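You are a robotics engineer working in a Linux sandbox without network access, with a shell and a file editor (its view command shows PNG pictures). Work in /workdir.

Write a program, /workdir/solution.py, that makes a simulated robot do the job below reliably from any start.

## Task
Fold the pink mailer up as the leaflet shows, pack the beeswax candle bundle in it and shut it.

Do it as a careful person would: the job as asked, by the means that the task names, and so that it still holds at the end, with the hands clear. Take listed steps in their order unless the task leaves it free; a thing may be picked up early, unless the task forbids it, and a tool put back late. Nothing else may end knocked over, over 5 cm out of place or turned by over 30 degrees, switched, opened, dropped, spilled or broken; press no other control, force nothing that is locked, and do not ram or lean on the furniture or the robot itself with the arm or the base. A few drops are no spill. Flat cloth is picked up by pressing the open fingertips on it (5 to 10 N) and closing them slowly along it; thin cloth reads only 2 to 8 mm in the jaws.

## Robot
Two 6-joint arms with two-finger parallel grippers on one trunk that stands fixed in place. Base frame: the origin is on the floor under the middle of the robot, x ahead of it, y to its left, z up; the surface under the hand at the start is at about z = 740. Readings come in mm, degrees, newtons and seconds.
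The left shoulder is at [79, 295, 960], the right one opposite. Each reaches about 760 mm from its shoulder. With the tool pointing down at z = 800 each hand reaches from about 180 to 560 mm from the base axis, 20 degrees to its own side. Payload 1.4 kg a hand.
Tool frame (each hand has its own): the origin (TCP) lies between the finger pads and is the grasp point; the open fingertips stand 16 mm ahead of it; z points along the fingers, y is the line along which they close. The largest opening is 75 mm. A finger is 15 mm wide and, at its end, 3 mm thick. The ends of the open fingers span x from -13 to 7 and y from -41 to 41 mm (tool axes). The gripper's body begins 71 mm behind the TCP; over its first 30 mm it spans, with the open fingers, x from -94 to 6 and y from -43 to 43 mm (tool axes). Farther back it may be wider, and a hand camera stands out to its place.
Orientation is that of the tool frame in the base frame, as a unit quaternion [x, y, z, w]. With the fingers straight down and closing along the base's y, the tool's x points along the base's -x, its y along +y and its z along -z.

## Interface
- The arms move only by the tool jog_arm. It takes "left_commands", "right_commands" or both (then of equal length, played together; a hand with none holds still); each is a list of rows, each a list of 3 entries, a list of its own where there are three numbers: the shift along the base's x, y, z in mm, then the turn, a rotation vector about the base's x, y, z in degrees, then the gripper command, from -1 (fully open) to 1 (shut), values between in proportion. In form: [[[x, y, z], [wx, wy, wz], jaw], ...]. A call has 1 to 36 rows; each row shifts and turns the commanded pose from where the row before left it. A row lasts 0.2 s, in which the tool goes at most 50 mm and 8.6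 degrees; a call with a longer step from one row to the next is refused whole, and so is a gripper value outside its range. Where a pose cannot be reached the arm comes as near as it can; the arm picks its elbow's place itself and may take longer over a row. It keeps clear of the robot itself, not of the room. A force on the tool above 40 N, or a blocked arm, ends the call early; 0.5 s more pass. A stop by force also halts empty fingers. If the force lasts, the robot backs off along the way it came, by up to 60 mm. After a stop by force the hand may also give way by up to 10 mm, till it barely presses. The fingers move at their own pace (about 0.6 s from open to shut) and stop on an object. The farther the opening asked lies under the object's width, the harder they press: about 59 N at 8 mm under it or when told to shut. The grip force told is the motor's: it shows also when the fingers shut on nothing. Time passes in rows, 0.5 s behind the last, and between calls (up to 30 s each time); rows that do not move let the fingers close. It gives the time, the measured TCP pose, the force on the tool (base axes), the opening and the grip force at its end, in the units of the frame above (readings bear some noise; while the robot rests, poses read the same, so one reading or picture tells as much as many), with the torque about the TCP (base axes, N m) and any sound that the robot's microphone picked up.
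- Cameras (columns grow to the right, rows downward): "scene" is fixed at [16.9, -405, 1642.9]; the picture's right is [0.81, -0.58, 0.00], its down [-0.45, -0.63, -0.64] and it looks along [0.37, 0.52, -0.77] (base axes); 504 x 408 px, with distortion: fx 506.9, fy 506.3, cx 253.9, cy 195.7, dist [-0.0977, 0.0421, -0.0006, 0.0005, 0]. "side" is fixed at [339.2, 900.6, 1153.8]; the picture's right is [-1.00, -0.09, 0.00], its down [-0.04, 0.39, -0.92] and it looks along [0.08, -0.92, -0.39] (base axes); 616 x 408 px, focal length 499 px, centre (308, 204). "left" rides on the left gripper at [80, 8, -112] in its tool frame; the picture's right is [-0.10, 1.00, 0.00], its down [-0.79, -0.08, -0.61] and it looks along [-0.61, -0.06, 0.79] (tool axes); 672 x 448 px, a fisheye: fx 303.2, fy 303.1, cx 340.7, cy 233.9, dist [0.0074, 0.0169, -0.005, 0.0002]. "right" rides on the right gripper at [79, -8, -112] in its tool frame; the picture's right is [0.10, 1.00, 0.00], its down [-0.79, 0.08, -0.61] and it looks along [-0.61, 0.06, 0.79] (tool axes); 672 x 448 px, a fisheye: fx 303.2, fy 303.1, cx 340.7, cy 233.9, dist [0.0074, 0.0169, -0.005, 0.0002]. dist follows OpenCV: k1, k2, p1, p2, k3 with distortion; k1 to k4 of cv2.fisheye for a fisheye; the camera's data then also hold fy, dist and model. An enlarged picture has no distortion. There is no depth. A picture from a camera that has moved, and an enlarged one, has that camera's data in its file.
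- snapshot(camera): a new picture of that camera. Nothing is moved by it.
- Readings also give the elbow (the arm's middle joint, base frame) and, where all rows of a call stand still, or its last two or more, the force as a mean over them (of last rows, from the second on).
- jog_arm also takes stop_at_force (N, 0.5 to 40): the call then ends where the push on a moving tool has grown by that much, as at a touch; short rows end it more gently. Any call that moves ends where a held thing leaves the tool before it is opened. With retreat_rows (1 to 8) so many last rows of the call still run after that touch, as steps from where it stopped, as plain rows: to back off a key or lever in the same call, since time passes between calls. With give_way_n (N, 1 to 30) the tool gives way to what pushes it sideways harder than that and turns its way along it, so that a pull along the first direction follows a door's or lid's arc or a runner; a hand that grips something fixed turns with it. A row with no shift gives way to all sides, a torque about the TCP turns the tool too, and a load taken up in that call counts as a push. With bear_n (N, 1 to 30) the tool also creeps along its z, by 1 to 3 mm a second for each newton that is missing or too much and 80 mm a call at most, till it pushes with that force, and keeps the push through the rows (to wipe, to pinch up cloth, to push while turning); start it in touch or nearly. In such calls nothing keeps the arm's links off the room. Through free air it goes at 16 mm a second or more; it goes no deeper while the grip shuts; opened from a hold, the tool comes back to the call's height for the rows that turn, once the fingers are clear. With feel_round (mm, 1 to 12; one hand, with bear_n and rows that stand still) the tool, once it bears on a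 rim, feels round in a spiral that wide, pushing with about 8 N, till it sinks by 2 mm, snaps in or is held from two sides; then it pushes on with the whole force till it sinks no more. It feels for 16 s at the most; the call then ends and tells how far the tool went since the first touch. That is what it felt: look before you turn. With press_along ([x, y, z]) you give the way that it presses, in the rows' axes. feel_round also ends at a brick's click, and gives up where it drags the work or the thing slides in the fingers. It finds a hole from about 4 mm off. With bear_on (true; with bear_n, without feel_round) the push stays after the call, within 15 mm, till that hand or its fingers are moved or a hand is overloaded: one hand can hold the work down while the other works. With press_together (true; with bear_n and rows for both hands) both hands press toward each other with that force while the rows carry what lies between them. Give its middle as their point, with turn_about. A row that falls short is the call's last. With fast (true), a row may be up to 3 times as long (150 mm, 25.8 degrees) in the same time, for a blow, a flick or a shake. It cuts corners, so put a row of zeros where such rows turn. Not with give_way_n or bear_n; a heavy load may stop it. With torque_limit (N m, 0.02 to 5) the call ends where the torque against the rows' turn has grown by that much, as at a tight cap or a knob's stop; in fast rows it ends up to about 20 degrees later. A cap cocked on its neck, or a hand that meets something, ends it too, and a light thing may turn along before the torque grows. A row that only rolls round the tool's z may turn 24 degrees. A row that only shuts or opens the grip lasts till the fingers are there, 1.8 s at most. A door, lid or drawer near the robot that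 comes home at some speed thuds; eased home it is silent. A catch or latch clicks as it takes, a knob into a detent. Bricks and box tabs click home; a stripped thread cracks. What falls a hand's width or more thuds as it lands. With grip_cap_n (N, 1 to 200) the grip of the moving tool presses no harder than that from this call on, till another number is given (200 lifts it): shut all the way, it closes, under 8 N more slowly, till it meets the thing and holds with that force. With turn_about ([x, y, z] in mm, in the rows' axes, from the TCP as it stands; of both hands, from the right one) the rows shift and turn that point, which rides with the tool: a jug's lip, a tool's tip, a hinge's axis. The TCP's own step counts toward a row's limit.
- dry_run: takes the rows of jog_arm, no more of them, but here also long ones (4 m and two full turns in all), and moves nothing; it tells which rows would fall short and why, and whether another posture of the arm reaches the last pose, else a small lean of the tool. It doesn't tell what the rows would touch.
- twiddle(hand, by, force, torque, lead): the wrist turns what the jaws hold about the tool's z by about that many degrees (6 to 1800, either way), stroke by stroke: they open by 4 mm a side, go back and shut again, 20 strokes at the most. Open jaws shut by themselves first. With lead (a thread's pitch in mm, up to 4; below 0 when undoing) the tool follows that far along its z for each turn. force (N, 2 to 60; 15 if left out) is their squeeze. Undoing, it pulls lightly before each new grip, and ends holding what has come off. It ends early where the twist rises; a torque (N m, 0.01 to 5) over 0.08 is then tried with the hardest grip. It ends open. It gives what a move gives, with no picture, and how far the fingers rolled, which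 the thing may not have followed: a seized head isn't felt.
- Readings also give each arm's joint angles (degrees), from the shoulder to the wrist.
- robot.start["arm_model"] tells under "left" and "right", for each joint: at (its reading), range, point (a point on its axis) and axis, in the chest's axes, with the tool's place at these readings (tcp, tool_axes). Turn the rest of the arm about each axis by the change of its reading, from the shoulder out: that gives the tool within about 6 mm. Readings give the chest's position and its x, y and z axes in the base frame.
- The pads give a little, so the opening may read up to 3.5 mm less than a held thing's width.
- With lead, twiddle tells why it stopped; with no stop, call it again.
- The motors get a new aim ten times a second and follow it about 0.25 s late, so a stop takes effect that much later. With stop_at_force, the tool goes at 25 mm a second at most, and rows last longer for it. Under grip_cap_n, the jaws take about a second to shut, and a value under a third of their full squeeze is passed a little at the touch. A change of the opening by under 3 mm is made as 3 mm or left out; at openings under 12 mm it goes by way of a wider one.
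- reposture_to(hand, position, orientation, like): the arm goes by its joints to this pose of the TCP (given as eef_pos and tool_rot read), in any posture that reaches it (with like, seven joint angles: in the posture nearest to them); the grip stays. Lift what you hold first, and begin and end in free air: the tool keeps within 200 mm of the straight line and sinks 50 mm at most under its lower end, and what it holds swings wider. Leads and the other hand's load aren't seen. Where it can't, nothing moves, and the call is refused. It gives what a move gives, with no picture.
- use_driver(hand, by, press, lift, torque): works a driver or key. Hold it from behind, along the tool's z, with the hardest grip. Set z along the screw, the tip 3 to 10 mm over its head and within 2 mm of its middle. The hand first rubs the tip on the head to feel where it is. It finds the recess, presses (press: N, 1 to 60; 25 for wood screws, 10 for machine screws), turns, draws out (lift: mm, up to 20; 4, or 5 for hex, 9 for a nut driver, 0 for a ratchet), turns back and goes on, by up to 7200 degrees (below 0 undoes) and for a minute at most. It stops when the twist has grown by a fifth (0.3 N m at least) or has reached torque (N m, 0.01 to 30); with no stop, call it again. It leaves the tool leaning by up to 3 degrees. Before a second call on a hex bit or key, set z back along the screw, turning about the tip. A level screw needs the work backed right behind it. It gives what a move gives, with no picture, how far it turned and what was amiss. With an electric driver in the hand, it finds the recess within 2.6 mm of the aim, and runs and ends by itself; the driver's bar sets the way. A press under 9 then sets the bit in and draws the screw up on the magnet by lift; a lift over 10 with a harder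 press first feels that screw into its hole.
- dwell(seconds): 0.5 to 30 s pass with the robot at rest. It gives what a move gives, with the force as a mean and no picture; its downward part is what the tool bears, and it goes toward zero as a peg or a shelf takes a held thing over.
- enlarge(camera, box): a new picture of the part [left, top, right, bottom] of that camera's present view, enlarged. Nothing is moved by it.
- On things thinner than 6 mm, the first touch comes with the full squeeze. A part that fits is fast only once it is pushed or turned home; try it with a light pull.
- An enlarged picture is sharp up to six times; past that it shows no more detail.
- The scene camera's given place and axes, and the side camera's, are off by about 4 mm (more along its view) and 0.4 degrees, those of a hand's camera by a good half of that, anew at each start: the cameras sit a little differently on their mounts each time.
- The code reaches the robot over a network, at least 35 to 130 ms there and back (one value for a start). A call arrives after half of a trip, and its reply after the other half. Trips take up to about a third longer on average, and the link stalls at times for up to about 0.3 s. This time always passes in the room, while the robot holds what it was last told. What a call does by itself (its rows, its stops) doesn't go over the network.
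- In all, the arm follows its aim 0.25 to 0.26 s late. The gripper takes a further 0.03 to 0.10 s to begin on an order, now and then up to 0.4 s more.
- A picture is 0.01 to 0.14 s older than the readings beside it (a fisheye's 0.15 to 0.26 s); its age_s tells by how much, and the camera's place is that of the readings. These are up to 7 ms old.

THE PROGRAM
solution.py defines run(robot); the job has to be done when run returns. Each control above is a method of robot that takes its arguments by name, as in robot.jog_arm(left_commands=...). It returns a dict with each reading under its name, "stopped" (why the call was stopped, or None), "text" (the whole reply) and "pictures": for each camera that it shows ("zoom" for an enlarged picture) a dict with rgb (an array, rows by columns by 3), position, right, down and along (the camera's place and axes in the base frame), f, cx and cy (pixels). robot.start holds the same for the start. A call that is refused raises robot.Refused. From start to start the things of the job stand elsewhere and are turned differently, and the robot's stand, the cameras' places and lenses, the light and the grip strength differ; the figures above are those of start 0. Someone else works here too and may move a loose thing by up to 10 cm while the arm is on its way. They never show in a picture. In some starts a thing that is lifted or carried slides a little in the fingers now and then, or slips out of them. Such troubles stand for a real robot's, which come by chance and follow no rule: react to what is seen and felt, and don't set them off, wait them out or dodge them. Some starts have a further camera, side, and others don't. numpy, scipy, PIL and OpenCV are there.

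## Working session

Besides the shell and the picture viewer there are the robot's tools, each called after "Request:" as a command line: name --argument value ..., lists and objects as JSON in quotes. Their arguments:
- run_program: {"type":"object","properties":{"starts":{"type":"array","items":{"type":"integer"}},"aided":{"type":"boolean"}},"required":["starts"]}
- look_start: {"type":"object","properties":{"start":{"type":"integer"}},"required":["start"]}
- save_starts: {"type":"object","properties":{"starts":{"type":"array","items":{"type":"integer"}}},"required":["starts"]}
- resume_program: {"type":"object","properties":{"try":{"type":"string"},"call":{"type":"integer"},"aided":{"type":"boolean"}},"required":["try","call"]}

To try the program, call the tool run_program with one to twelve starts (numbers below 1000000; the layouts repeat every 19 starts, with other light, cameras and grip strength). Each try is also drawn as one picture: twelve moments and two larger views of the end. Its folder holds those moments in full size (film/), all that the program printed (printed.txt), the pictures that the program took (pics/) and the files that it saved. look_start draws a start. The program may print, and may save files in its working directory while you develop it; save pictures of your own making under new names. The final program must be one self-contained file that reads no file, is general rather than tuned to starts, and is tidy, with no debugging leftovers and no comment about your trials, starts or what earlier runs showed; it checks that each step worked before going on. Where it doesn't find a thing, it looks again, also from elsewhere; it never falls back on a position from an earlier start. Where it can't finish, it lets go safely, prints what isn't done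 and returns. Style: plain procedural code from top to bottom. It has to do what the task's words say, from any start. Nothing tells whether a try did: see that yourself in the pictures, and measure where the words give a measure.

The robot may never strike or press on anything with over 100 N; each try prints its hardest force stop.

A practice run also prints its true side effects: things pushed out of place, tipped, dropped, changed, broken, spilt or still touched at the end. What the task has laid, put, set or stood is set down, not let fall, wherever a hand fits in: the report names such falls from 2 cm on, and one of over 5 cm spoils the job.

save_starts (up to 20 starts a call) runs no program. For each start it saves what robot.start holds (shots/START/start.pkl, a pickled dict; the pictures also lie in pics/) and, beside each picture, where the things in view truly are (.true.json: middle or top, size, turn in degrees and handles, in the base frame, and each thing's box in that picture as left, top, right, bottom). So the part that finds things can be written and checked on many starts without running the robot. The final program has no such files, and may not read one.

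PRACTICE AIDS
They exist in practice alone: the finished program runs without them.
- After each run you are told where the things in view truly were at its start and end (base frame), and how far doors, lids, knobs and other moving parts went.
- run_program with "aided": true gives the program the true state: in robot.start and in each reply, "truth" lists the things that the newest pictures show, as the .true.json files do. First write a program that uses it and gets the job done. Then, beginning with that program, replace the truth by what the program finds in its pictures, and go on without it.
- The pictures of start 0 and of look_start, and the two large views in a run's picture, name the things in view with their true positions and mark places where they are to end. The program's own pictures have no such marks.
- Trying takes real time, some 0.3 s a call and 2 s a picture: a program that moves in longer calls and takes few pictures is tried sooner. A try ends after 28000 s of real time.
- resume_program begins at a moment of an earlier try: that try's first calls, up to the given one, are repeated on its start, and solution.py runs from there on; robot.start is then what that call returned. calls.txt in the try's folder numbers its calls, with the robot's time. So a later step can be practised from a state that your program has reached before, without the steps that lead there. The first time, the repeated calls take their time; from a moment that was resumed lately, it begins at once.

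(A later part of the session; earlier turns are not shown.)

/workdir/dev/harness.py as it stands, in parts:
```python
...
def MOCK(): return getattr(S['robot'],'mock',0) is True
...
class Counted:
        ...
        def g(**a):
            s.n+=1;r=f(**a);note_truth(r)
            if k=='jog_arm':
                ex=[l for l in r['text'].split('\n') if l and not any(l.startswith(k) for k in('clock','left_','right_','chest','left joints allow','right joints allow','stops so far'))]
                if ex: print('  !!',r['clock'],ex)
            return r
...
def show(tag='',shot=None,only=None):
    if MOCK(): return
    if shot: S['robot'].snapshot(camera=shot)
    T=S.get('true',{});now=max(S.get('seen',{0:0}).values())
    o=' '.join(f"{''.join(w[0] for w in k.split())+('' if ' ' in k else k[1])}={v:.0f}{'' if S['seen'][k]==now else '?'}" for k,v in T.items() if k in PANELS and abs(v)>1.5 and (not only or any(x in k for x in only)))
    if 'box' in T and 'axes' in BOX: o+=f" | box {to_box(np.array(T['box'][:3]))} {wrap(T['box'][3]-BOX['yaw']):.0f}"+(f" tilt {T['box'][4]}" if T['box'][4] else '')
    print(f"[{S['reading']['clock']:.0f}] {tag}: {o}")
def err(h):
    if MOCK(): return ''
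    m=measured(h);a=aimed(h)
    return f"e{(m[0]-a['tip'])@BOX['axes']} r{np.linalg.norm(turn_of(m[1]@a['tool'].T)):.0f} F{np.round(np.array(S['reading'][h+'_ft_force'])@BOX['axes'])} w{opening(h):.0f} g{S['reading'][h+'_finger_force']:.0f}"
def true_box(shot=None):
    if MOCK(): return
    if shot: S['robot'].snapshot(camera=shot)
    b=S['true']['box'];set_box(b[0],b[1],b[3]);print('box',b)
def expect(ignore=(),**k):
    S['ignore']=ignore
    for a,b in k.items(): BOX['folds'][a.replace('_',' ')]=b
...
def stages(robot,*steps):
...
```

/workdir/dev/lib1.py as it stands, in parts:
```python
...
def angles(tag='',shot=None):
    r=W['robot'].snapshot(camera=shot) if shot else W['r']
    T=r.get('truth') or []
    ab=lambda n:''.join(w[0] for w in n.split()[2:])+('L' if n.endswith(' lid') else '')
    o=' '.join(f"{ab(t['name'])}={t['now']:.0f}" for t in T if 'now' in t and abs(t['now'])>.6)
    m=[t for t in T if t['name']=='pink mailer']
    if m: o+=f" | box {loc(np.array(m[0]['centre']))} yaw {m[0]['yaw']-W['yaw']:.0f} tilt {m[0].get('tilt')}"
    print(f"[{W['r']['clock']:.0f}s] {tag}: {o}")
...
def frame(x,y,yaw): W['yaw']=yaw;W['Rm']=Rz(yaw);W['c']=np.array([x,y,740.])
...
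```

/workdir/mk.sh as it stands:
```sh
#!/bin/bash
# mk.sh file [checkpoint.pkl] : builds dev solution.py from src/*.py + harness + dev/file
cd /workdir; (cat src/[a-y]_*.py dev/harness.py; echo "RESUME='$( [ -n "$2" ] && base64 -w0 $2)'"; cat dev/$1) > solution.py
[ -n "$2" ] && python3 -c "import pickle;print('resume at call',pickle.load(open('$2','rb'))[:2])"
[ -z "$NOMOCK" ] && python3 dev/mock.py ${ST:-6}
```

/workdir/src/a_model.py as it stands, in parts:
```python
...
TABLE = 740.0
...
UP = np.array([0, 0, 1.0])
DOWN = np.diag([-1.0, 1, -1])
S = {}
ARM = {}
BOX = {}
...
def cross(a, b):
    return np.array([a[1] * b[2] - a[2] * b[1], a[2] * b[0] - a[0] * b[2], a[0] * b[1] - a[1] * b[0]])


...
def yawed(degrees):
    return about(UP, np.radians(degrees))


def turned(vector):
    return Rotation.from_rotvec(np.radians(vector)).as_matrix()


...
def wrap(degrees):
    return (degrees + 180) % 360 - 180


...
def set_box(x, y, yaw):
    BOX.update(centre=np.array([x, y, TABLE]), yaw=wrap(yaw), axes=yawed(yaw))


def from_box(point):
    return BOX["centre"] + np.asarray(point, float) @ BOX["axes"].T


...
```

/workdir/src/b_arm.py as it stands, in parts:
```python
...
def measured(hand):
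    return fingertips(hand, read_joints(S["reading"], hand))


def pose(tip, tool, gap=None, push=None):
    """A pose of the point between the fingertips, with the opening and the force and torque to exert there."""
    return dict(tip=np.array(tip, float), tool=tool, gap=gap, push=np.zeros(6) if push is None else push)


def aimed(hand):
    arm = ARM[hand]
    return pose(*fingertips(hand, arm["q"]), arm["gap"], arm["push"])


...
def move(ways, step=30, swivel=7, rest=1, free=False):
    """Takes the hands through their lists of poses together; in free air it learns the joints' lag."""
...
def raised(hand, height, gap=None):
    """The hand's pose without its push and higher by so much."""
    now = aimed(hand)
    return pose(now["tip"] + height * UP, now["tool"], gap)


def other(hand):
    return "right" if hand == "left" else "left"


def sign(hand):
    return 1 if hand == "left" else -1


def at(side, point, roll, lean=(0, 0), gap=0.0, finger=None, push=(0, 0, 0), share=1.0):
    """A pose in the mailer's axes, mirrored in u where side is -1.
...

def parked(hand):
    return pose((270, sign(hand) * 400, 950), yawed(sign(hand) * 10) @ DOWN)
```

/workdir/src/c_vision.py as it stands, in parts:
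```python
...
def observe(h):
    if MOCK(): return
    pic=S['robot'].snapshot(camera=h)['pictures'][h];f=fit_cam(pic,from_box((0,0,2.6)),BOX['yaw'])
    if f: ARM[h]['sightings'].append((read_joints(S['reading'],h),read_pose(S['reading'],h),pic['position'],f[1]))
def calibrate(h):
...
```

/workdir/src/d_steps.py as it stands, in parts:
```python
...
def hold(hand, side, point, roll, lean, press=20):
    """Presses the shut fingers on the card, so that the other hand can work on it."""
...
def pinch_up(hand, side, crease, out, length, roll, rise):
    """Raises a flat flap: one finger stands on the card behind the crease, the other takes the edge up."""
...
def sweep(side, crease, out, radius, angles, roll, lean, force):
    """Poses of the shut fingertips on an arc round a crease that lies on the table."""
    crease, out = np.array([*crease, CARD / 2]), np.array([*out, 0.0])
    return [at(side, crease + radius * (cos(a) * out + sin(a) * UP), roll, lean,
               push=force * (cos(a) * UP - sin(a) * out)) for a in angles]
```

```bash
cd /workdir; cat src/c_vision.py src/d_steps.py dev/harness.py dev/s1.py dev/mock.py
```

```text
import numpy as np, cv2
from scipy.optimize import least_squares
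HALF=[(0,-94.7),(5.5,-96),(9.5,-100),(11,-105.4),(93.6,-105.4),(93.6,-103.6),(118.3,-101.6),(143.2,-87.3),(143.2,-61.4),(139.3,-57.4),(139.3,-55.9),(148.3,-55.9),(148.3,-51.7),(203.7,-48.7),(203.7,-41),(206.7,-37),(206.7,-20),(203.7,-17),(203.7,17),(206.7,20),(206.7,37),(203.7,41),(203.7,48.7),(148.3,51.7),(148.3,55.9),(139.3,55.9),(139.3,57.4),(143.2,61.4),(143.2,87.3),(118.3,101.6),(93.6,103.6),(93.6,105.6),(85.7,105.6),(85.7,108.7),(91.5,109.7),(97.5,113),(105.5,119.5),(113.5,129.6),(120.5,141),(127.2,153),(127.2,189.7),(85.7,204.3),(85.7,211.3),(80.4,211.3),(80.4,234),(78.6,242.5),(74,249.7),(66.8,254.3),(58.4,256)]
OUT=np.array(HALF+[(-u,v) for u,v in HALF[::-1][:-1]])
def samples(poly,step=5):
    P=[];N=[]
    for a,b in zip(poly,np.roll(poly,-1,0)):
        L=np.linalg.norm(b-a)
        if L<6: continue
        n=max(1,int((L-4)/step));d=(b-a)/L
        for t in (np.arange(n)+.5)/n: P.append(a+d*(2+t*(L-4)));N.append((d[1],-d[0]))
    return np.array(P),np.array(N)
def project(pic,X,pos=None,Rc=None):
    if pos is None: pos=np.array(pic['position']);Rc=np.array([pic['right'],pic['down'],pic['along']]).T
    d=(X-pos)@Rc
    k=pic.get('dist');f=np.array([pic['f'],pic.get('fy',pic['f'])])
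    if pic.get('model')=='fisheye':
        r=np.hypot(d[:,0],d[:,1])+1e-9;t=np.arctan2(r,d[:,2]);t2=t*t
        xy=d[:,:2]*(t*(1+t2*(k[0]+t2*(k[1]+t2*(k[2]+t2*k[3]))))/r)[:,None]
    else:
        xy=d[:,:2]/np.maximum(d[:,2:],1)
        if k is not None:
            x,y=xy.T;r2=np.minimum(x*x+y*y,1);g=1+r2*(k[0]+r2*(k[1]+r2*k[4]))
            xy=np.c_[x*g+2*k[2]*x*y+k[3]*(r2+2*x*x),y*g+k[2]*(r2+2*y*y)+2*k[3]*x*y]
    return xy*f+[pic['cx'],pic['cy']]
def pinkness(rgb):
    f=cv2.GaussianBlur(rgb.astype('f4'),(0,0),.7)
    return (f[...,0]-f[...,1])/(f[...,0]+f[...,1]+20), f[...,0]
def samp(im,xy): return cv2.remap(im,xy[...,0].astype('f4'),xy[...,1].astype('f4'),cv2.INTER_LINEAR,borderValue=0)
def edges(pk,red,xy,n,reach):
    t=np.arange(-reach-4,reach+4.01,.5)
    L=xy[:,None]+t[None,:,None]*n[:,None]
    a=samp(pk,L);r=samp(red,L)
    ok=(a[:,:-16]>.07)&(a[:,16:]<-.05)
    g=(r[:,7:-9]-r[:,9:-7])*ok
    gs=g/(1+(t[8:-8]/reach)**2)
    i=gs.argmax(1);k=np.arange(len(i));good=(g[k,i]>4)&(i>0)&(i<g.shape[1]-1)
    i=np.clip(i,1,g.shape[1]-2);gg=(r[:,7:-9]-r[:,9:-7])
    y0,y1,y2=gg[k,i-1],gg[k,i],gg[k,i+1]
    return t[8:-8][i]+.5*np.clip(.5*(y0-y2)/np.minimum(y0-2*y1+y2,-1e-3),-1,1),good
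def fit_cam(pic,c,yaw,off=0):
    P,N=samples(OUT);R=yawed(yaw);X=np.c_[P,np.zeros(len(P))]@R.T+c;Xn=X+np.c_[N,np.zeros(len(P))]@R.T
    T=np.c_[-N[:,1],N[:,0],np.zeros(len(P))]@R.T
    pk,red=pinkness(pic['rgb'])
    p0=np.array(pic['position']);R0=Rotation.from_matrix(np.array([pic['right'],pic['down'],pic['along']]).T).as_matrix()
    x=np.zeros(6)
    cam=lambda x:(p0+x[:3],Rotation.from_rotvec(np.radians(x[3:])).as_matrix()@R0)
    for reach in(40,40,25,15,8,4,3,2):
        xy=project(pic,X,*cam(x));t=project(pic,X+T,*cam(x))-xy;n=np.c_[t[:,1],-t[:,0]];n/=np.linalg.norm(n,axis=1)[:,None]
        n*=np.sign(((project(pic,Xn,*cam(x))-xy)*n).sum(1))[:,None]
        d,g=edges(pk,red,xy,n,reach)
        if g.sum()<30: return None
        tg=xy[g]+d[g,None]*n[g]
        f=lambda x:np.r_[((project(pic,X[g],*cam(x))+off-tg)*n[g]).sum(1),x[:3]/10*reach/4,x[3:]/5]
        sol=least_squares(f,x,loss='cauchy',f_scale=reach/6);x=sol.x
    return cam(x),x,g.sum(),np.median(abs(f(x))),X[g],tg,n[g]

def observe(h):
    if MOCK(): return
    pic=S['robot'].snapshot(camera=h)['pictures'][h];f=fit_cam(pic,from_box((0,0,2.6)),BOX['yaw'])
    if f: ARM[h]['sightings'].append((read_joints(S['reading'],h),read_pose(S['reading'],h),pic['position'],f[1]))
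def calibrate(h):
    if MOCK(): return
    a=ARM[h];Ms=[];Y=[];Wt=np.array([1,1,1,4,4,4.])
    for q,(p,R),pc,x in a['sightings']:
        G=forward(a['chain'],q)[2];G[:3]+=np.cross(G[3:].T,pc-p).T;G[:3]*=np.pi/180
        m=np.zeros((6,6));m[:3,:3]=R;m[3:,3:]=R
        Ms.append(np.hstack([G,m,np.eye(6)[:,:3]])*Wt[:,None]);Y.append(x*Wt)
    Mx=np.vstack(Ms);y=np.hstack(Y);pr=np.r_[1,.6,.5,.5,.7,.7,[.6]*3,[6]*3,.25,.6,.6]
    x=np.linalg.solve(Mx.T@Mx+np.diag(pr**2),Mx.T@y)
    a['offset']=np.radians(x[:6]);a['mount']=x[6:12];a['shift']=x[12:]
    print('cal',h,len(Y),x,'res',(y-Mx@x).std().round(2))
# ---------------------------------------------------------------- small deeds

def hold(hand, side, point, roll, lean, press=20):
    """Presses the shut fingers on the card, so that the other hand can work on it."""
    u, v = point
    back = np.array(lean) * 1.2
    move({hand: [at(side, (u + back[0], v + back[1], 110), roll, lean), at(side, (u, v, 25), roll, lean)]})
    move({hand: [at(side, (u, v, 7), roll, lean)]}, step=7, free=True)
    move({hand: [at(side, (u, v, 2), roll, lean, push=(0, 0, -press))]}, step=3)


def let_go(hand):
    """Takes the push off, draws the fingers back along their length and parks the hand."""
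    now = aimed(hand)
    clear = pose(now["tip"] + 15 * UP, now["tool"])
    drawn = pose(clear["tip"] + 50 * UP - 60 * now["tool"][:, 2], now["tool"])
    move({hand: [raised(hand, 1), clear, drawn, parked(hand)]})


def pinch_up(hand, side, crease, out, length, roll, rise):
    """Raises a flat flap: one finger stands on the card behind the crease, the other takes the edge up."""
    crease, out = np.array(crease, float), np.array(out, float)

    def grip(tilt, gap, inset, z, press, share=1.0):
        return at(side, (*(crease - inset * out), z), roll, -tilt * out, gap, -out, (0, 0, -press), share)

    inset = 70 - length
    move({hand: [grip(0, 75, inset, 90, 0), grip(-2, 75, inset, 25, 0)]})
    move({hand: [grip(-2, 75, inset, 7, 0)]}, step=7, free=True)
    move({hand: [grip(-2, 75, inset, 3, 0), grip(-2, 75, inset, 1, 25, 0.6)]}, step=3)
    gap, reached = 66.0, 0
    move({hand: [dict(grip(-2, 69, inset, 1, 25, 0.7), gap=gap)]}, rest=2)
    for tilt in np.arange(2, rise + 1, 6):
        width, squeeze = opening(hand), S["reading"][hand + "_finger_force"]
        print(f'   {tilt} w{width} g{squeeze}', end=';')
        if squeeze < 1.5 and tilt > 2 and not MOCK():
            break
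        reached = max(tilt - 6, 0)
        inset = max(width * cos(reached) - np.sqrt(max(length ** 2 - (width * sin(reached)) ** 2, 0)), 0)
        if squeeze < 9:
            gap -= 3.2
        move({hand: [dict(grip(tilt, width, inset, 1, 25), gap=gap)]}, swivel=3.1, rest=0)
    show('pinched')
    tilt = tilt if MOCK() or squeeze >= 1.5 else reached
    move({hand: [grip(tilt, gap + 8, inset, 1, 10), grip(tilt - 10, 75, inset, 1, 5)]}, rest=2)
    move({hand: [grip(tilt - 10, 75, inset, 4, 0), grip(tilt / 2, 75, inset, 80, 0)]})
    return reached


def sweep(side, crease, out, radius, angles, roll, lean, force):
    """Poses of the shut fingertips on an arc round a crease that lies on the table."""
    crease, out = np.array([*crease, CARD / 2]), np.array([*out, 0.0])
    return [at(side, crease + radius * (cos(a) * out + sin(a) * UP), roll, lean,
               push=force * (cos(a) * UP - sin(a) * out)) for a in angles]


# ======== dev harness
import pickle,base64
np.set_printoptions(precision=1,suppress=True,linewidth=200)
TRUE={'front wall':'front','back wall':'back','lid':'lid','tuck flap':'tuck'}
for _s in('left','right'):
    for _a,_b in(('front ear','front ear'),('back ear','back ear'),('lid wing','wing'),('outer wall','outer'),('wall top','top'),('inner wall','inner')): TRUE[_s+' '+_a]=_s+' '+_b
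def MOCK(): return getattr(S['robot'],'mock',0) is True
def note_truth(r):
    T=S.setdefault('true',{})
    for t in r.get('truth') or []:
        n=t['name']
        if n=='pink mailer': T['box']=(*t['centre'],t['yaw'],t.get('tilt'))
        elif n=='beeswax candle bundle': T['bundle']=(*t['centre'],t['yaw'])
        elif 'now' in t: T[TRUE[n[12:]]]=t['now'];S.setdefault('seen',{})[TRUE[n[12:]]]=r.get('clock',S['reading']['clock']+.01)
class Counted:
    def __init__(s,r,n): s.r=r;s.n=n
    def __getattr__(s,k):
        f=getattr(s.r,k)
        if not callable(f) or k=='Refused': return f
        def g(**a):
            s.n+=1;r=f(**a);note_truth(r)
            if k=='jog_arm':
                ex=[l for l in r['text'].split('\n') if l and not any(l.startswith(k) for k in('clock','left_','right_','chest','left joints allow','right joints allow','stops so far'))]
                if ex: print('  !!',r['clock'],ex)
            return r
        return g
def show(tag='',shot=None,only=None):
    if MOCK(): return
    if shot: S['robot'].snapshot(camera=shot)
    T=S.get('true',{});now=max(S.get('seen',{0:0}).values())
    o=' '.join(f"{''.join(w[0] for w in k.split())+('' if ' ' in k else k[1])}={v:.0f}{'' if S['seen'][k]==now else '?'}" for k,v in T.items() if k in PANELS and abs(v)>1.5 and (not only or any(x in k for x in only)))
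    if 'box' in T and 'axes' in BOX: o+=f" | box {to_box(np.array(T['box'][:3]))} {wrap(T['box'][3]-BOX['yaw']):.0f}"+(f" tilt {T['box'][4]}" if T['box'][4] else '')
    print(f"[{S['reading']['clock']:.0f}] {tag}: {o}")
def err(h):
    if MOCK(): return ''
    m=measured(h);a=aimed(h)
    return f"e{(m[0]-a['tip'])@BOX['axes']} r{np.linalg.norm(turn_of(m[1]@a['tool'].T)):.0f} F{np.round(np.array(S['reading'][h+'_ft_force'])@BOX['axes'])} w{opening(h):.0f} g{S['reading'][h+'_finger_force']:.0f}"
def true_box(shot=None):
    if MOCK(): return
    if shot: S['robot'].snapshot(camera=shot)
    b=S['true']['box'];set_box(b[0],b[1],b[3]);print('box',b)
def expect(ignore=(),**k):
    S['ignore']=ignore
    for a,b in k.items(): BOX['folds'][a.replace('_',' ')]=b
def photo(name,point=None,size=70,cam='side'):
    if MOCK(): return
    c=S['robot'].start['pictures'].get(cam) if cam in S.get('cams',{}) and 0 else S['cams'][cam]
    x,y=project(c,from_box(point if point is not None else (0,0,60))[None])[0];Hh,Ww=c['shape']
    x=min(max(x,size),Ww-size);y=min(max(y,size),Hh-size)
    im=S['robot'].enlarge(camera=cam,box=[int(x-size),int(y-size),int(x+size),int(y+size)])['pictures']['zoom']['rgb']
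    cv2.imwrite(f'ph_{name}.png',(255*(im[...,::-1]/255.)**.7).astype('u1'))
def stages(robot,*steps):
    ck=pickle.loads(base64.b64decode(RESUME)) if RESUME else None
    robot=Counted(robot,ck[0] if ck else 0);names=[f.__name__ for f in steps]
    if ck:
        ARM.update(ck[2]);BOX.update(ck[3]);S.update(ck[4]);S['robot']=robot
        if MOCK(): robot.r.P={h:ARM[h]['command'] for h in ARM};robot.r.r=dict(S['reading'],truth=[])
        steps=steps[names.index(ck[1])+1:]
    else:
        S.update(robot=robot,reading=robot.start);note_truth(robot.start);start_arms();BOX['folds']={k:0. for k in PANELS}
        S['cams']={k:dict({a:b for a,b in v.items() if a!='rgb'},shape=v['rgb'].shape[:2]) for k,v in robot.start['pictures'].items()}
    for f in steps:
        S['stage']=f.__name__;f()
        if not MOCK():
            st={k:({a:b for a,b in v.items() if a!='pictures'} if k=='reading' else v) for k,v in S.items() if k!='robot'}
            pickle.dump((robot.n,f.__name__,ARM,BOX,st),open(f'ck_{f.__name__}.pkl','wb'));print(f'== {f.__name__} call {robot.n}')
def views(h,side):
    ARM[h]['sightings']=[]
    for (u,v,z,roll,lu,lv) in[(-40,-20,110,90,0,-10),(-60,-40,90,20,-20,-20),(-30,10,100,130,0,-20),(-80,20,130,70,-25,0)]:
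        move({h:[at(side,(u,v,z),roll,(lu,lv),75)]},rest=2,free=True);observe(h)
    calibrate(h)
def cal_left():
    set_box(323,268,-89.62);views('left',1)
def drag(h,point,roll,goal,press=14):
    a=np.array([*BOX['centre'][:2],BOX['yaw']]);b=np.array(goal,float)
    move({h:[at(1,(*point,60),roll,gap=75),at(1,(*point,20),roll,gap=75)]})
    move({h:[at(1,(*point,7),roll,gap=75)]},step=7,free=True)
    way=[at(1,(*point,2),roll,gap=75,push=(0,0,-press))];move({h:way},step=3)
    for t in np.linspace(0,1,13)[1:]:
        set_box(*(a+t*(b-a)));g=at(1,(*point,2),roll,gap=75,push=(0,0,-press));d=g['tip']-way[-1]['tip'];g['push'][:3]+=.3*press*d/np.linalg.norm(d);way.append(g)
    move({h:way[1:]},step=10,swivel=4);print(err(h));show('dragged')
    move({h:[raised(h,1),raised(h,60)]});true_box(h)
def place():
    drag('left',(0,0),50,(300,60,0))
    if abs(BOX['yaw'])>8: drag('left',(106,157),90,(300,60,0))
    if abs(BOX['yaw'])>8: drag('left',(106,157),90,(300,60,0))
def cal_right():
    for h,vs in(('left',[(-30,120,110,0,0,0),(-20,60,90,-40,0,25),(0,180,100,20,-15,35),(0,40,120,0,-20,10)]),('right',[(-20,-60,110,20,0,-5),(-20,-90,90,40,0,-30),(0,-30,100,0,-15,-40),(-20,-20,120,70,-15,-15)])):
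        ARM[h]['sightings']=[]
        for u,v,z,roll,lu,lv in vs: move({h:[at(1,(u,v,z),roll,(lu,lv),75)]},rest=2,free=True);observe(h)
        calibrate(h);move({h:[parked(h)]})
def pinches():
    expect(('front','tuck'))
    pinch_up('left',1,(25,-54),(0,-1),51.4,0,38);show('front','left')
    pinch_up('left',1,(0,209.7),(0,1),46.3,0,56);show('tuck','left');expect(front=15,tuck=40);true_box()
def front():
    expect(('front',))
    hold('left',1,(0,18),0,(0,25));print(err('left'))
    lean=(0,-45)
    move({'right':[at(1,(25,-150,60),0,lean),at(1,(25,-125,10),0,lean)]})
    move({'right':[at(1,(25,-118,4),0,lean)]},step=5,free=True)
    move({'right':[at(1,(25,-96,4),0,lean)]},step=6);show('under');print(err('right'))
    for angles in(range(8,41,8),range(48,100,10),range(105,150,10),(152,157)):
        move({'right':sweep(1,(25,-54),(0,-1),41,angles,0,lean,3)});show(angles[-1]);print(err('right'))
    move({'right':sweep(1,(25,-54),(0,-1),41,(150,),0,lean,0)+sweep(1,(25,-54),(0,-1),60,(135,105,80),0,lean,0)});show('released')
    let_go('left');expect(front=90);show('front')
def lid():
    expect(('tuck','lid','wing'))
    hold('right',1,(0,15),0,(0,-29));print(err('right'))
    lean=(0,45)
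    move({'left':[at(1,(0,290,60),0,lean),at(1,(0,265,10),0,lean)]})
    move({'left':[at(1,(0,255,4),0,lean)]},step=5,free=True)
    move({'left':[at(1,(0,222,4),0,lean)]},step=6);show('under');print(err('left'))
    for angles in(range(3,13,3),range(16,33,4),range(38,70,6),range(75,111,7)):
        move({'left':sweep(1,(0,54),(0,1),166,angles,0,lean,1.2)});show(angles[-1],'left');print(err('left'))
    move({'left':sweep(1,(0,54),(0,1),166,range(100,40,-10),0,lean,0)+[at(1,(0,230,150),0,lean),parked('left')]});show('released','scene')
    let_go('right');expect(back=55)
def run(robot): stages(robot,cal_left,place,cal_right,pinches,front,lid)
import sys,pickle,json,io,contextlib,numpy as np,cv2
sys.path.insert(0,'/workdir')
from scipy.spatial.transform import Rotation as Rot
import solution as so
def grid(*ax): return np.array(np.meshgrid(*ax)).reshape(3,-1).T
def finger_pts():
    P=[]
    for h in list(np.arange(0,30,2.5))+list(np.arange(30,81,4.)):
        x0=-np.interp(h,[0,36,50,58,63,80],[7,37,58,78,94,94]);t=np.interp(h,[0,60,62,80],[2.5,18,22,22])
        for x in np.linspace(x0,6,int((6-x0)/4)+2): P+= [(x,0,-h),(x,t,-h)]
    return np.array(P)
FP=finger_pts()
BODY=np.vstack([grid(np.linspace(-94,6,21),np.linspace(-43,43,18),[-82,-100]),
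  np.array([(-44+29*np.cos(a),29*np.sin(a),-h) for a in np.linspace(0,6.28,24) for h in range(100,216,6)]),
  grid(np.arange(-15,80,4.),[-5,5],[-140,-150]),grid(np.linspace(70,104,8),np.linspace(-22,22,9),np.linspace(-118,-155,8))])
def ball(r,n=60):
    k=np.arange(n)+.5;z=1-2*k/n;a=k*2.39996;return r*np.c_[np.sqrt(1-z*z)*np.cos(a),np.sqrt(1-z*z)*np.sin(a),z]
def cloud(h,q,gap):
    a=so.ARM[h];tcp,R,Jm,P=so.forward(a['chain'],q+a['offset']);tip=tcp+a['shift']+R@so.TIP
    f=FP+[0,gap/2,0];F=np.vstack([f,f*[1,-1,1]])@R.T+tip
    w=tip+R@[-44,0,-187];d=P[4]-w;d/=np.linalg.norm(d)
    rest=[BODY@R.T+tip]+[w+d*k+ball(35,150) for k in(50,70)]+[P[3]+ball(38)]+[P[3]+(P[2]-P[3])*k+ball(40) for k in(.2,.4,.6,.8,1)]
    return F,np.vstack(rest)
from scipy.spatial import cKDTree
MASK={}
for n,p in so.PANELS.items():
    m=np.ones((700,700),'u1');cv2.fillPoly(m,[((p['outline']+350)*16).astype('i4')],0,shift=4);MASK[n]=cv2.distanceTransform(m,cv2.DIST_L2,5)
def panel_dist(X,folds,ignore=()):
    L=so.to_box(X);out={}
    for n,(R,t) in so.panel_places(folds).items():
        if any(i==n or n.endswith(' '+i) for i in ignore): continue
        l=(L-t)@R;ij=np.clip(np.round(l[:,:2]+350).astype(int),0,699);d=np.hypot(MASK[n][ij[:,1],ij[:,0]],np.maximum(abs(l[:,2]-1.3)-1.3,0));k=d.argmin();out[n]=(d[k],L[k])
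    return out
REC={}
def record():
    st=so.S.get('stage');r=REC.setdefault(st,{});C={h:cloud(h,so.ARM[h]['q'],so.ARM[h]['gap']) for h in so.ARM};A={h:np.vstack(C[h]) for h in C}
    def put(k,d,info=''):
        if d<r.get(k,(99,))[0]: r[k]=(d,info)
    put('hands',cKDTree(A['left'][::3]).query(A['right'][::3],distance_upper_bound=60)[0].min())
    for h in C:
        X=A[h];X=X[X[:,0]<230];X=X[abs(X[:,1])<460]
        tp=so.to_box(so.aimed(h)['tip']).round() if 'axes' in so.BOX else ''
        if len(X): put(h[0]+' beam',np.hypot(np.maximum(X[:,0]-150,0),np.maximum(abs(X[:,2]-875)-45,0)).min(),tp)
        put(h[0]+' table',np.vstack([C[h][1],C[h][0][np.tile(FP[:,2]<-25,2)]])[:,2].min()-740,tp)
        lo,hi=so.ARM[h]['chain']['range'].T;m=np.degrees(np.minimum(so.ARM[h]['q']-lo,hi-so.ARM[h]['q']));put(h[0]+' joint',m.min(),f'J{m.argmin()+1}{tp}')
        if 'axes' in so.BOX:
            X=np.vstack([C[h][1],C[h][0][np.tile(FP[:,2]<-12,2)]])
            for n,(d,p) in panel_dist(X,so.BOX['folds'],so.S.get('ignore',())).items():
                if p[2]>14: put(h[0]+' '+n,d,f'tip{tp}@{p.round()}')
class Mock:
    mock=True
    class Refused(Exception): pass
    def __init__(s,st):
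        s.start=pickle.load(open(f'/workdir/shots/{st%19}/start.pkl','rb'));s.start['truth']=json.load(open(f'/workdir/shots/{st%19}/pics/000_scene.true.json'))['things']
        s.P={h:so.read_pose(s.start,h) for h in('left','right')};s.r=dict(s.start,text='',truth=[],stopped=None)
    def jog_arm(s,**k):
        r=dict(s.r);n=0
        for h in s.P:
            n=max(n,len(k.get(h+'_commands',[])));a=so.ARM[h];r[h+'_gripper_width']=a['gap']
            if h+'_commands' in k and so.inverse(a['chain'],*a['command']) is None: print('command out of reach',file=sys.stderr)
            r[h+'_joint angles']=np.insert(np.degrees(a['q']),2,0);p,R=so.forward(a['chain'],a['q'])[:2];r[h+'_eef_pos']=p;r[h+'_tool_rot']=Rot.from_matrix(R).as_quat()
        r['clock']+=.6+.2*n;s.r=r;return r
    def snapshot(s,**k): return s.r
    def enlarge(s,**k): return s.r
    def dwell(s,**k): return s.r
_move=so.move
def move(ways,step=30,swivel=7,rest=1,free=False,**k):
    steps={h:so.in_steps(h,g,min(step,20),min(swivel,6)) for h,g in ways.items()};keep={h:(so.ARM[h]['q'],so.ARM[h]['gap']) for h in ways}
    for i in range(max(map(len,steps.values()))):
        for h,g in steps.items():
            g=g[min(i,len(g)-1)];q=so.joints_for(h,g,-99)
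            if q is None or so.joints_for(h,g) is None: print('UNREACH',so.S.get('stage'),h,so.to_box(g['tip']) if 'axes' in so.BOX else g['tip'],None if q is None else np.degrees(q).round(),file=sys.stderr);raise SystemExit
            so.ARM[h].update(q=q,gap=g['gap'])
        record()
    for h in ways: so.ARM[h].update(q=keep[h][0],gap=keep[h][1])
    _move(ways,step,swivel,rest,False,**k)
so.move=move
if __name__=='__main__':
    m=Mock(int(sys.argv[1]));b=io.StringIO()
    try:
        with contextlib.redirect_stdout(b): so.run(m)
        print('mock ok',round(m.r['clock']))
    except SystemExit: pass
    except Exception as e:
        import traceback;print(b.getvalue()[-300:]);print(''.join(traceback.format_tb(e.__traceback__)[-3:]),repr(e))
    lim=lambda k:25 if k=='hands' else 12 if 'beam' in k else 7
    for st,r in REC.items():
        o='; '.join(f'{k} {d:.0f} {i}' for k,(d,i) in r.items() if d<lim(k))
        if o: print(st+':',o.replace('. ',' ').replace('  ',' ').replace('.]',']'))
```

```bash
cd /workdir; cat > dev/s2.py <<'EOF'
def cal_left(): pass
def drag(h,point,roll,goal,press=10,mu=.45,gap=75,parts=3):
    a=np.array([*BOX['centre'][:2],BOX['yaw']]);b=np.array(goal,float)
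    move({h:[at(1,(*point,60),roll,gap=gap),at(1,(*point,20),roll,gap=gap)]})
    move({h:[at(1,(*point,7),roll,gap=gap)]},step=7,free=True)
    way=[at(1,(*point,2),roll,gap=gap,push=(0,0,-press))];move({h:way},step=3);print('down',err(h))
    for k in range(parts):
        n=len(way)
        for t in np.linspace(k/parts,(k+1)/parts,5)[1:]:
            set_box(*(a+t*(b-a)));g=at(1,(*point,2),roll,gap=gap,push=(0,0,-press));d=g['tip']-way[-1]['tip'];g['push'][:3]+=mu*press*d/np.linalg.norm(d);way.append(g)
        move({h:way[n:]},step=10,swivel=4);print(err(h));show('dragged','scene')
        if not MOCK():
            t=S['true']['box'];print('  slip',(np.array([t[0],t[1],TABLE])+yawed(t[3])@[*point,2]-measured(h)[0])@BOX['axes'])
    move({h:[raised(h,1),raised(h,60)]});true_box(h)
def place():
    drag('left',(101,157),0,(300,60,0))
    c=BOX['centre'];drag('left',(0,0),20,(c[0]+30,c[1]+130,BOX['yaw']),parts=2)
    c=BOX['centre'];drag('left',(0,0),20,(c[0]-30,c[1]-130,BOX['yaw']),press=20,parts=2)
def run(robot): stages(robot,cal_left,place)
EOF
./mk.sh s2.py runs/038_start6/ck_cal_left.pkl
```

```text
resume at call (8, 'cal_left')
mock ok 51
```

Request:
resume_program --try "038_start6" --call 8 --aided true

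```text
start 6: the program crashed; ended at 50 s after 26 calls; force stops 0; side effects: mailer is still touched; picture: runs/039_start6/film.png
truly, at the start (base frame, mm): pink mailer middle [323.0, 268.0, 741.0], turned -90.0 degrees; beeswax candle bundle middle [485.0, -208.0, 757.0], turned -54.0 degrees; pink mailer inside top [327.0, 268.0, 743.0], turned -90.0 degrees; pink mailer front wall middle [244.0, 267.0, 741.0], turned to 0.0 degrees (shut 90.0, open 0.0); pink mailer left front ear middle [244.0, 383.0, 741.0], turned to -0.0 degrees (shut 90.0, open 0.0); pink mailer left outer wall middle [322.0, 389.0, 741.0], turned to -0.0 degrees (shut 90.0, open 0.0); pink mailer back wall middle [403.0, 268.0, 741.0], turned to -0.0 degrees (shut 90.0, open 0.0); pink mailer right front ear middle [246.0, 151.0, 741.0], turned to -0.0 degrees (shut 90.0, open 0.0); pink mailer left wall top middle [322.0, 418.0, 741.0], turned to 0.0 degrees (shut 90.0, open 0.0); pink mailer right outer wall middle [324.0, 146.0, 741.0], turned to -0.0 degrees (shut 90.0, open 0.0); pink mailer left back ear middle [400.0, 384.0, 741.0], turned to 0.0 degrees (shut 90.0, open 0.0); pink mailer left inner wall middle [322.0, 446.0, 741.0], turned to 0.0 degrees (shut 90.0, open 0.0); pink mailer right wall top middle [324.0, 117.0, 741.0], turned to 0.0 degrees (shut 90.0, open 0.0); pink mailer right back ear middle [402.0, 152.0, 741.0], turned to 0.0 degrees (shut 90.0, open 0.0); pink mailer right inner wall middle [324.0, 89.0, 741.0], turned to 0.0 degrees (shut 90.0, open 0.0); pink mailer lid middle [481.0, 269.0, 741.0], turned to -0.0 degrees (shut 90.0, open 0.0)
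truly, at the end (base frame, mm): pink mailer middle [248.0, 223.0, 741.0], turned -58.0 degrees; beeswax candle bundle middle [485.0, -208.0, 757.0], turned -54.0 degrees; pink mailer inside top [252.0, 225.0, 743.0], turned -58.0 degrees; pink mailer front wall middle [181.0, 182.0, 742.0], turned to 0.2 degrees (shut 90.0, open 0.0); pink mailer back wall middle [316.0, 265.0, 742.0], turned to 0.2 degrees (shut 90.0, open 0.0); pink mailer right outer wall middle [312.0, 119.0, 741.0], turned to 0.0 degrees (shut 90.0, open 0.0); pink mailer right front ear middle [242.0, 83.0, 742.0], turned to 0.2 degrees (shut 90.0, open 0.0); pink mailer left outer wall middle [185.0, 327.0, 742.0], turned to 0.7 degrees (shut 90.0, open 0.0); pink mailer right back ear middle [376.0, 165.0, 742.0], turned to 0.3 degrees (shut 90.0, open 0.0); pink mailer right wall top middle [327.0, 95.0, 742.0], turned to 0.0 degrees (shut 90.0, open 0.0); pink mailer left front ear middle [121.0, 281.0, 742.0], turned to 0.0 degrees (shut 90.0, open 0.0); pink mailer left back ear middle [254.0, 363.0, 742.0], turned to 0.1 degrees (shut 90.0, open 0.0); pink mailer lid middle [383.0, 305.0, 742.0], turned to -0.1 degrees (shut 90.0, open 0.0); pink mailer left wall top middle [170.0, 351.0, 742.0], turned to 0.0 degrees (shut 90.0, open 0.0); pink mailer right inner wall middle [342.0, 71.0, 742.0], turned to 0.0 degrees (shut 90.0, open 0.0); pink mailer right lid wing middle [437.0, 218.0, 742.0], turned to 0.5 degrees (shut 90.0, open 0.0)
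truly, parts that move: pink mailer front wall turns from 90 (shut) to 0 (open) degrees: 0 at the start, 0 to 0.2 on the way, 0.2 at the end; pink mailer left front ear turns from 90 (shut) to 0 (open) degrees: -0 at the start, -0 to -0 on the way, 0 at the end; pink mailer left outer wall turns from 90 (shut) to 0 (open) degrees: -0 at the start, -0 to 0.7 on the way, 0.7 at the end; pink mailer back wall turns from 90 (shut) to 0 (open) degrees: -0 at the start, -0 to 0.2 on the way, 0.2 at the end; pink mailer right front ear turns from 90 (shut) to 0 (open) degrees: -0 at the start, -0 to 0.2 on the way, 0.2 at the end; pink mailer left wall top turns from 90 (shut) to 0 (open) degrees: 0 at the start, 0 to 0 on the way, 0 at the end; pink mailer right outer wall turns from 90 (shut) to 0 (open) degrees: -0 at the start, -0 to -0 on the way, 0 at the end; pink mailer left back ear turns from 90 (shut) to 0 (open) degrees: 0 at the start, 0 to 0.1 on the way, 0.1 at the end
down e[ 0.6 -4.  -3.5] r1 F[ 0. -3. 13.] w75 g0
e[-9.7  3.6 -3.3] r2 F[-2. -6. 10.] w75 g0
[22] dragged:  | box [-21.8  16.9   2. ] -7
  slip [ 6.9 -0.6  3.3]
e[-18.1   2.3  -1.8] r4 F[7. 1. 7.] w75 g0
[24] dragged:  | box [-56.9  61.5   2. ] -26
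  slip [20.1 -1.3  1.8]
e[ 3.   8.6 -2.9] r2 F[9. 2. 6.] w75 g0
[27] dragged:  | box [-55. 147.   2.] -53
  slip [27.2 -4.8  2.9]
box (245.0, 207.0, 742.0, -53.0, 0)
down e[-2.3  3.7  0.3] r1 F[ 0.  1. 14.] w75 g0
e[ 1.5  1.8 -0.4] r1 F[ 5. -1.  5.] w75 g0
[36] dragged:  | box [ 8.2 -7.4  1. ] -2
  slip [ 6.7 -9.2  0.4]
e[-3.  -0.2 -1.2] r1 F[ 3. -5.  9.] w75 g0
[39] dragged:  | box [  9.8 -13.6   1. ] -5
  slip [ 12.8 -13.4   1.2]
box (270.0, 321.0, 741.0, -58.0, 0)
down e[-1.7 -1.1 -1.7] r0 F[-0.  2. 21.] w75 g0
e[ 6.  -1.4 -1. ] r2 F[-6.  5. 16.] w75 g0
[48] dragged:  | box [-1.8  4.7  1. ] -1
  slip [-7.8  6.1  1. ]
  !! 49.9 ["left hand out of reach, approached as far as the arm can: row 6 (row 6: the arm would meet the robot's body; short by 8.0 mm and 0.0 degrees)"]
Traceback (most recent call last):
  File "solution.py", line 549, in run
    def run(robot): stages(robot,cal_left,place)
                    ~~~~~~^^^^^^^^^^^^^^^^^^^^^^
  File "solution.py", line 526, in stages
    S['stage']=f.__name__;f()
                          ~^^
  File "solution.py", line 548, in place
    c=BOX['centre'];drag('left',(0,0),20,(c[0]-30,c[1]-130,BOX['yaw']),press=20,parts=2)
                    ~~~~^^^^^^^^^^^^^^^^^^^^^^^^^^^^^^^^^^^^^^^^^^^^^^^^^^^^^^^^^^^^^^^^
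  File "solution.py", line 541, in drag
    move({h:way[n:]},step=10,swivel=4);print(err(h));show('dragged','scene')
    ~~~~^^^^^^^^^^^^^^^^^^^^^^^^^^^^^^
  File "solution.py", line 289, in move
    raise Trouble(f"a move was stopped: {reading['stopped'] or 'out of reach'}")
<run_path>.Trouble: a move was stopped: out of reach
```

```bash
cd /workdir
python3 - <<'EOF'
s=open('src/b_arm.py').read()
s=s.replace('''def parked(hand):''','''def standing(hand, tip, lean=10, push=(0, 0, 0), gap=0.0):
    """A pose in the base frame with the camera on the hand's own side; far out it leans toward the shoulder."""
    home = np.array([60 - tip[0], sign(hand) * 300 - tip[1], 0])
    span = np.linalg.norm(home)
    slant = home / span * np.clip((span - 400) / 4, 0, 35) + [0, sign(hand) * lean, 0]
    return pose(tip, turned(cross(UP, slant)) @ yawed(-90 * sign(hand)) @ DOWN, gap, np.r_[push, 0, 0, 0])


def parked(hand):''')
open('src/b_arm.py','w').write(s)
s=open('src/d_steps.py').read()
s=s.replace('''def let_go(hand):''','''def press_at(hand, point, lean, press):
    """Stands the shut fingers on a point of the base frame."""
    move({hand: [standing(hand, point + 110 * UP, lean), standing(hand, point + 25 * UP, lean)]})
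    move({hand: [standing(hand, point + 6 * UP, lean)]}, step=7, free=True)
    move({hand: [standing(hand, point, lean, -press * UP)]}, step=3)


def slide(hand, path, lean, press, pull):
    """Takes the pressed fingers along a path on the table and lifts them."""
    ways = np.diff(path, axis=0)
    ways /= np.linalg.norm(ways, axis=1)[:, None]
    move({hand: [standing(hand, point, lean, pull * way - press * UP) for point, way in zip(path[1:], ways)]}, step=10)
    move({hand: [raised(hand, 1), raised(hand, 80)]})


def drag_blank(goal):
    """Draws the flat blank over the table till the middle of its base lies at the goal."""
    shift = goal - BOX["centre"]
    spots = from_box([(0, v, 2) for v in (0, 30, 80, 130, 170)])
    spot = spots[np.argmin(abs(spots[:, 0] + shift[0] / 2 - 340))]
    hand = "left" if spot[1] + shift[1] / 2 > 0 else "right"
    press_at(hand, spot, 0, 12)
    slide(hand, np.linspace(spot, spot + 1.1 * shift, 5), 0, 12, 6.5)
    return hand


def swing_blank(pivot_hand, side, angle):
    """Turns the flat blank about the middle of its base: one hand is the pivot, the other pushes a side flap."""
    pusher = other(pivot_hand)
    press_at(pivot_hand, from_box((0, 0, 2)), 30, 8)
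    way = np.sign(angle)
    start = from_box((side * 180, -way * side * 56, 0)) - BOX["centre"]
    path = np.array([BOX["centre"] + yawed(a) @ start for a in np.linspace(-4 * way, angle, 10)])
    press_at(pusher, path[0], 10, 5)
    slide(pusher, path, 10, 5, 6)
    move({pusher: [parked(pusher)], pivot_hand: [raised(pivot_hand, 1), raised(pivot_hand, 100)]})


def let_go(hand):''')
open('src/d_steps.py','w').write(s)
s=open('dev/harness.py').read()
s=s.replace('''def true_box(shot=None):
    if MOCK(): return
''','''def true_box(shot=None,guess=None):
    if MOCK(): return guess is not None and set_box(*guess)
''')
s+='''
EDGE={14:303,13:250,16:250}
def layout():
    L=[(445,175),(233,217),(309,56),(312,102),(276,292),(352,92),(323,268),(303,-69),(385,165),(312,97),(328,188),(322,77),(264,147),(398,123),(479,18),(269,149),(386,48),(321,130),(388,251)]
    return int(np.argmin(np.linalg.norm(np.array(L)-S['true']['box'][:2],axis=1)))
'''
open('dev/harness.py','w').write(s)
EOF
cat > dev/s1.py <<'EOF'
def first():
    b=S['true']['box'];set_box(b[0],b[1],b[3]);S['layout']=layout()
    S['side']=1 if BOX['yaw']>-90 else -1;S['lid']='left' if S['side']>0 else 'right'
    S['A']=np.array([max(300,EDGE.get(S['layout'],0)+80),60*S['side'],TABLE])
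def cal_left():
    h='left' if BOX['centre'][1]>-20 else 'right';ARM[h]['sightings']=[]
    for d,roll,lean in[((-10,30,130),0,(-10,0)),((0,60,100),-70,(0,25)),((-20,0,110),-30,(-15,-10)),((0,80,140),30,(-10,20))]:
        m=np.array([1,sign(h),1]);p=BOX['centre']+np.array(d)*m;p[0]=max(p[0],330);p[0]=min(p[0],400)
        move({h:[pose(p,turned(cross(UP,np.array([*lean,0])*m))@yawed(sign(h)*(roll-25))@DOWN,75)]},rest=2,free=True);observe(h)
    calibrate(h);move({h:[parked(h)]})
def cal_other():
    h=other('left' if len(ARM['left']['sightings']) else 'right')
    for d,roll,lean in[((20,80,130),0,(-10,0)),((20,110,100),-60,(0,25)),((30,60,110),-30,(-15,-10)),((30,130,140),30,(-10,20))]:
        m=np.array([1,sign(h),1]);p=BOX['centre']+np.array(d)*m;p[0]=min(p[0],390)
        move({h:[pose(p,turned(cross(UP,np.array([*lean,0])*m))@yawed(sign(h)*(roll-35))@DOWN,75)]},rest=2,free=True);observe(h)
    calibrate(h);move({h:[parked(h)]})
def dragging():
    for k in range(3):
        if np.linalg.norm(S['A']-BOX['centre'])<20: break
        h=drag_blank(S['A']);true_box(h,(*S['A'][:2],BOX['yaw']));move({h:[parked(h)]})
def swinging():
    goal=90-90*S['side']
    for k in range(2):
        if abs(wrap(goal-BOX['yaw']))<8: break
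        swing_blank(S['lid'],S['side'],wrap(goal-BOX['yaw']));true_box(S['lid'],(*S['A'][:2],goal))
    move({S['lid']:[parked(S['lid'])]})
def pinches():
    expect(('front','tuck'));s,h=S['side'],S['lid']
    pinch_up(h,s,(25,-54),(0,-1),51.4,0,38);show('front',h)
    pinch_up(h,s,(0,209.7),(0,1),46.3,0,56);show('tuck',h);expect(front=15,tuck=40);true_box()
def front():
    expect(('front',));s,h=S['side'],S['lid'];o=other(h)
    hold(h,s,(0,18),0,(0,25));print(err(h))
    lean=(0,-45)
    move({o:[at(s,(25,-150,60),0,lean),at(s,(25,-125,10),0,lean)]})
    move({o:[at(s,(25,-118,4),0,lean)]},step=5,free=True)
    move({o:[at(s,(25,-96,4),0,lean)]},step=6);show('under');print(err(o))
    for angles in(range(8,41,8),range(48,100,10),range(105,150,10),(152,157)):
        move({o:sweep(s,(25,-54),(0,-1),41,angles,0,lean,3)});show(angles[-1]);print(err(o))
    move({o:sweep(s,(25,-54),(0,-1),41,(150,),0,lean,0)+sweep(s,(25,-54),(0,-1),60,(135,105,80),0,lean,0)});show('released')
    let_go(h);expect(front=90);show('front')
def lid():
    expect(('tuck','lid','wing'));s,h=S['side'],S['lid'];o=other(h)
    hold(o,s,(0,15),0,(0,-29));print(err(o))
    lean=(0,45)
    move({h:[at(s,(0,290,60),0,lean),at(s,(0,265,10),0,lean)]})
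    move({h:[at(s,(0,255,4),0,lean)]},step=5,free=True)
    move({h:[at(s,(0,222,4),0,lean)]},step=6);show('under');print(err(h))
    for angles in(range(3,13,3),range(16,33,4),range(38,70,6),range(75,111,7)):
        move({h:sweep(s,(0,54),(0,1),166,angles,0,lean,1.2)});show(angles[-1],h);print(err(h))
    move({h:sweep(s,(0,54),(0,1),166,range(100,40,-10),0,lean,0)+[at(s,(0,230,150),0,lean),parked(h)]});show('released','scene')
    let_go(o);expect(back=55)
def run(robot): stages(robot,first,cal_left,dragging,cal_other,swinging,pinches,front,lid)
EOF
NOMOCK=1 ./mk.sh s1.py; for i in 6 1 7 14 9 0 4 13; do echo "-- $i"; python3 dev/mock.py $i 2>&1 | cut -c1-400; done
```

```text
-- 6
mock ok 181
swinging: hands 25 
pinches: r table 4 [ 0 229 23]
lid: l front 4 tip[-0 15 2]@[-14 -58 56]; l left front ear 5 tip[-0 15 2]@[-94 -58 56]; hands 25 
-- 1
mock ok 177
cal_left: hands 2 
dragging: hands 0 
cal_other: hands 0 
pinches: r table 4 [ 0 229 23]
lid: l front 4 tip[-0 15 2]@[-14 -58 55]; l left front ear 5 tip[-0 15 2]@[-94 -58 55]; hands 25 
-- 7
mock ok 169
cal_left: l joint 6 J4[-43 63 226]; hands 1 
swinging: hands 23 
pinches: l table 4 [ -0 229 23]
lid: r front 4 tip[ 0 15 2]@[ 14 -58 55]; r right front ear 5 tip[ 0 15 2]@[ 94 -58 55]
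-- 14
mock ok 175
cal_left: hands 4 
swinging: hands 24 
pinches: r table 4 [ 0 229 23]
lid: l front 4 tip[ 0 15 2]@[-14 -58 56]; l left front ear 5 tip[ 0 15 2]@[-94 -58 56]
-- 9
mock ok 173
cal_left: hands 2 
pinches: r table 4 [ 0 229 23]
lid: l front 4 tip[ 0 15 2]@[-14 -58 55]; l left front ear 5 tip[ 0 15 2]@[-94 -58 55]; hands 25 
-- 0
mock ok 170
swinging: hands 23 
pinches: l table 4 [ 0 229 23]
lid: r front 4 tip[-0 15 2]@[ 14 -58 56]; r right front ear 5 tip[-0 15 2]@[ 94 -58 56]
-- 4
mock ok 174
cal_left: l joint 3 J6[-44 68 100]
dragging: hands 0 
cal_other: hands 1 
swinging: hands 0 
pinches: l table 4 [ 0 229 23]
lid: r front 4 tip[-0 15 2]@[ 14 -58 55]; r right front ear 5 tip[-0 15 2]@[ 94 -58 55]
-- 13
mock ok 174
pinches: l table 4 [ 0 229 23]
lid: r front 4 tip[ 0 15 2]@[ 14 -58 55]; r right front ear 5 tip[ 0 15 2]@[ 94 -58 55]
```

```bash
cd /workdir; python3 - <<'EOF'
s=open('dev/mock.py').read()
s=s.replace("distance_upper_bound=60)[0].min())","distance_upper_bound=60)[0].min(),f\"{so.aimed('left')['tip'].round()}{so.aimed('right')['tip'].round()}\")")
open('dev/mock.py','w').write(s)
s=open('dev/s1.py').read()
s=s.replace("60*S['side'],TABLE])\n","60*S['side'],TABLE])\n    move({h:[parked(h)] for h in ARM})\n")
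open('dev/s1.py','w').write(s)
EOF
NOMOCK=1 ./mk.sh s1.py; for i in 1 7 14 4; do echo "-- $i"; python3 dev/mock.py $i 2>&1 | grep -v -e ^lid -e ^pinch| cut -c1-400; done
```

```text
-- 1
mock ok 182
-- 7
mock ok 174
first: r joint 6 J4[ 52 -223 256]
swinging: hands 23 [300 60 742][480  4 820]
-- 14
mock ok 180
swinging: hands 24 [552 12 825][383 -60 743]
-- 4
mock ok 178
first: l joint 6 J4[-24 -1 257]
cal_left: l joint 3 J6[-44 68 100]
swinging: hands 23 [300 60 742][480  4 820]
```

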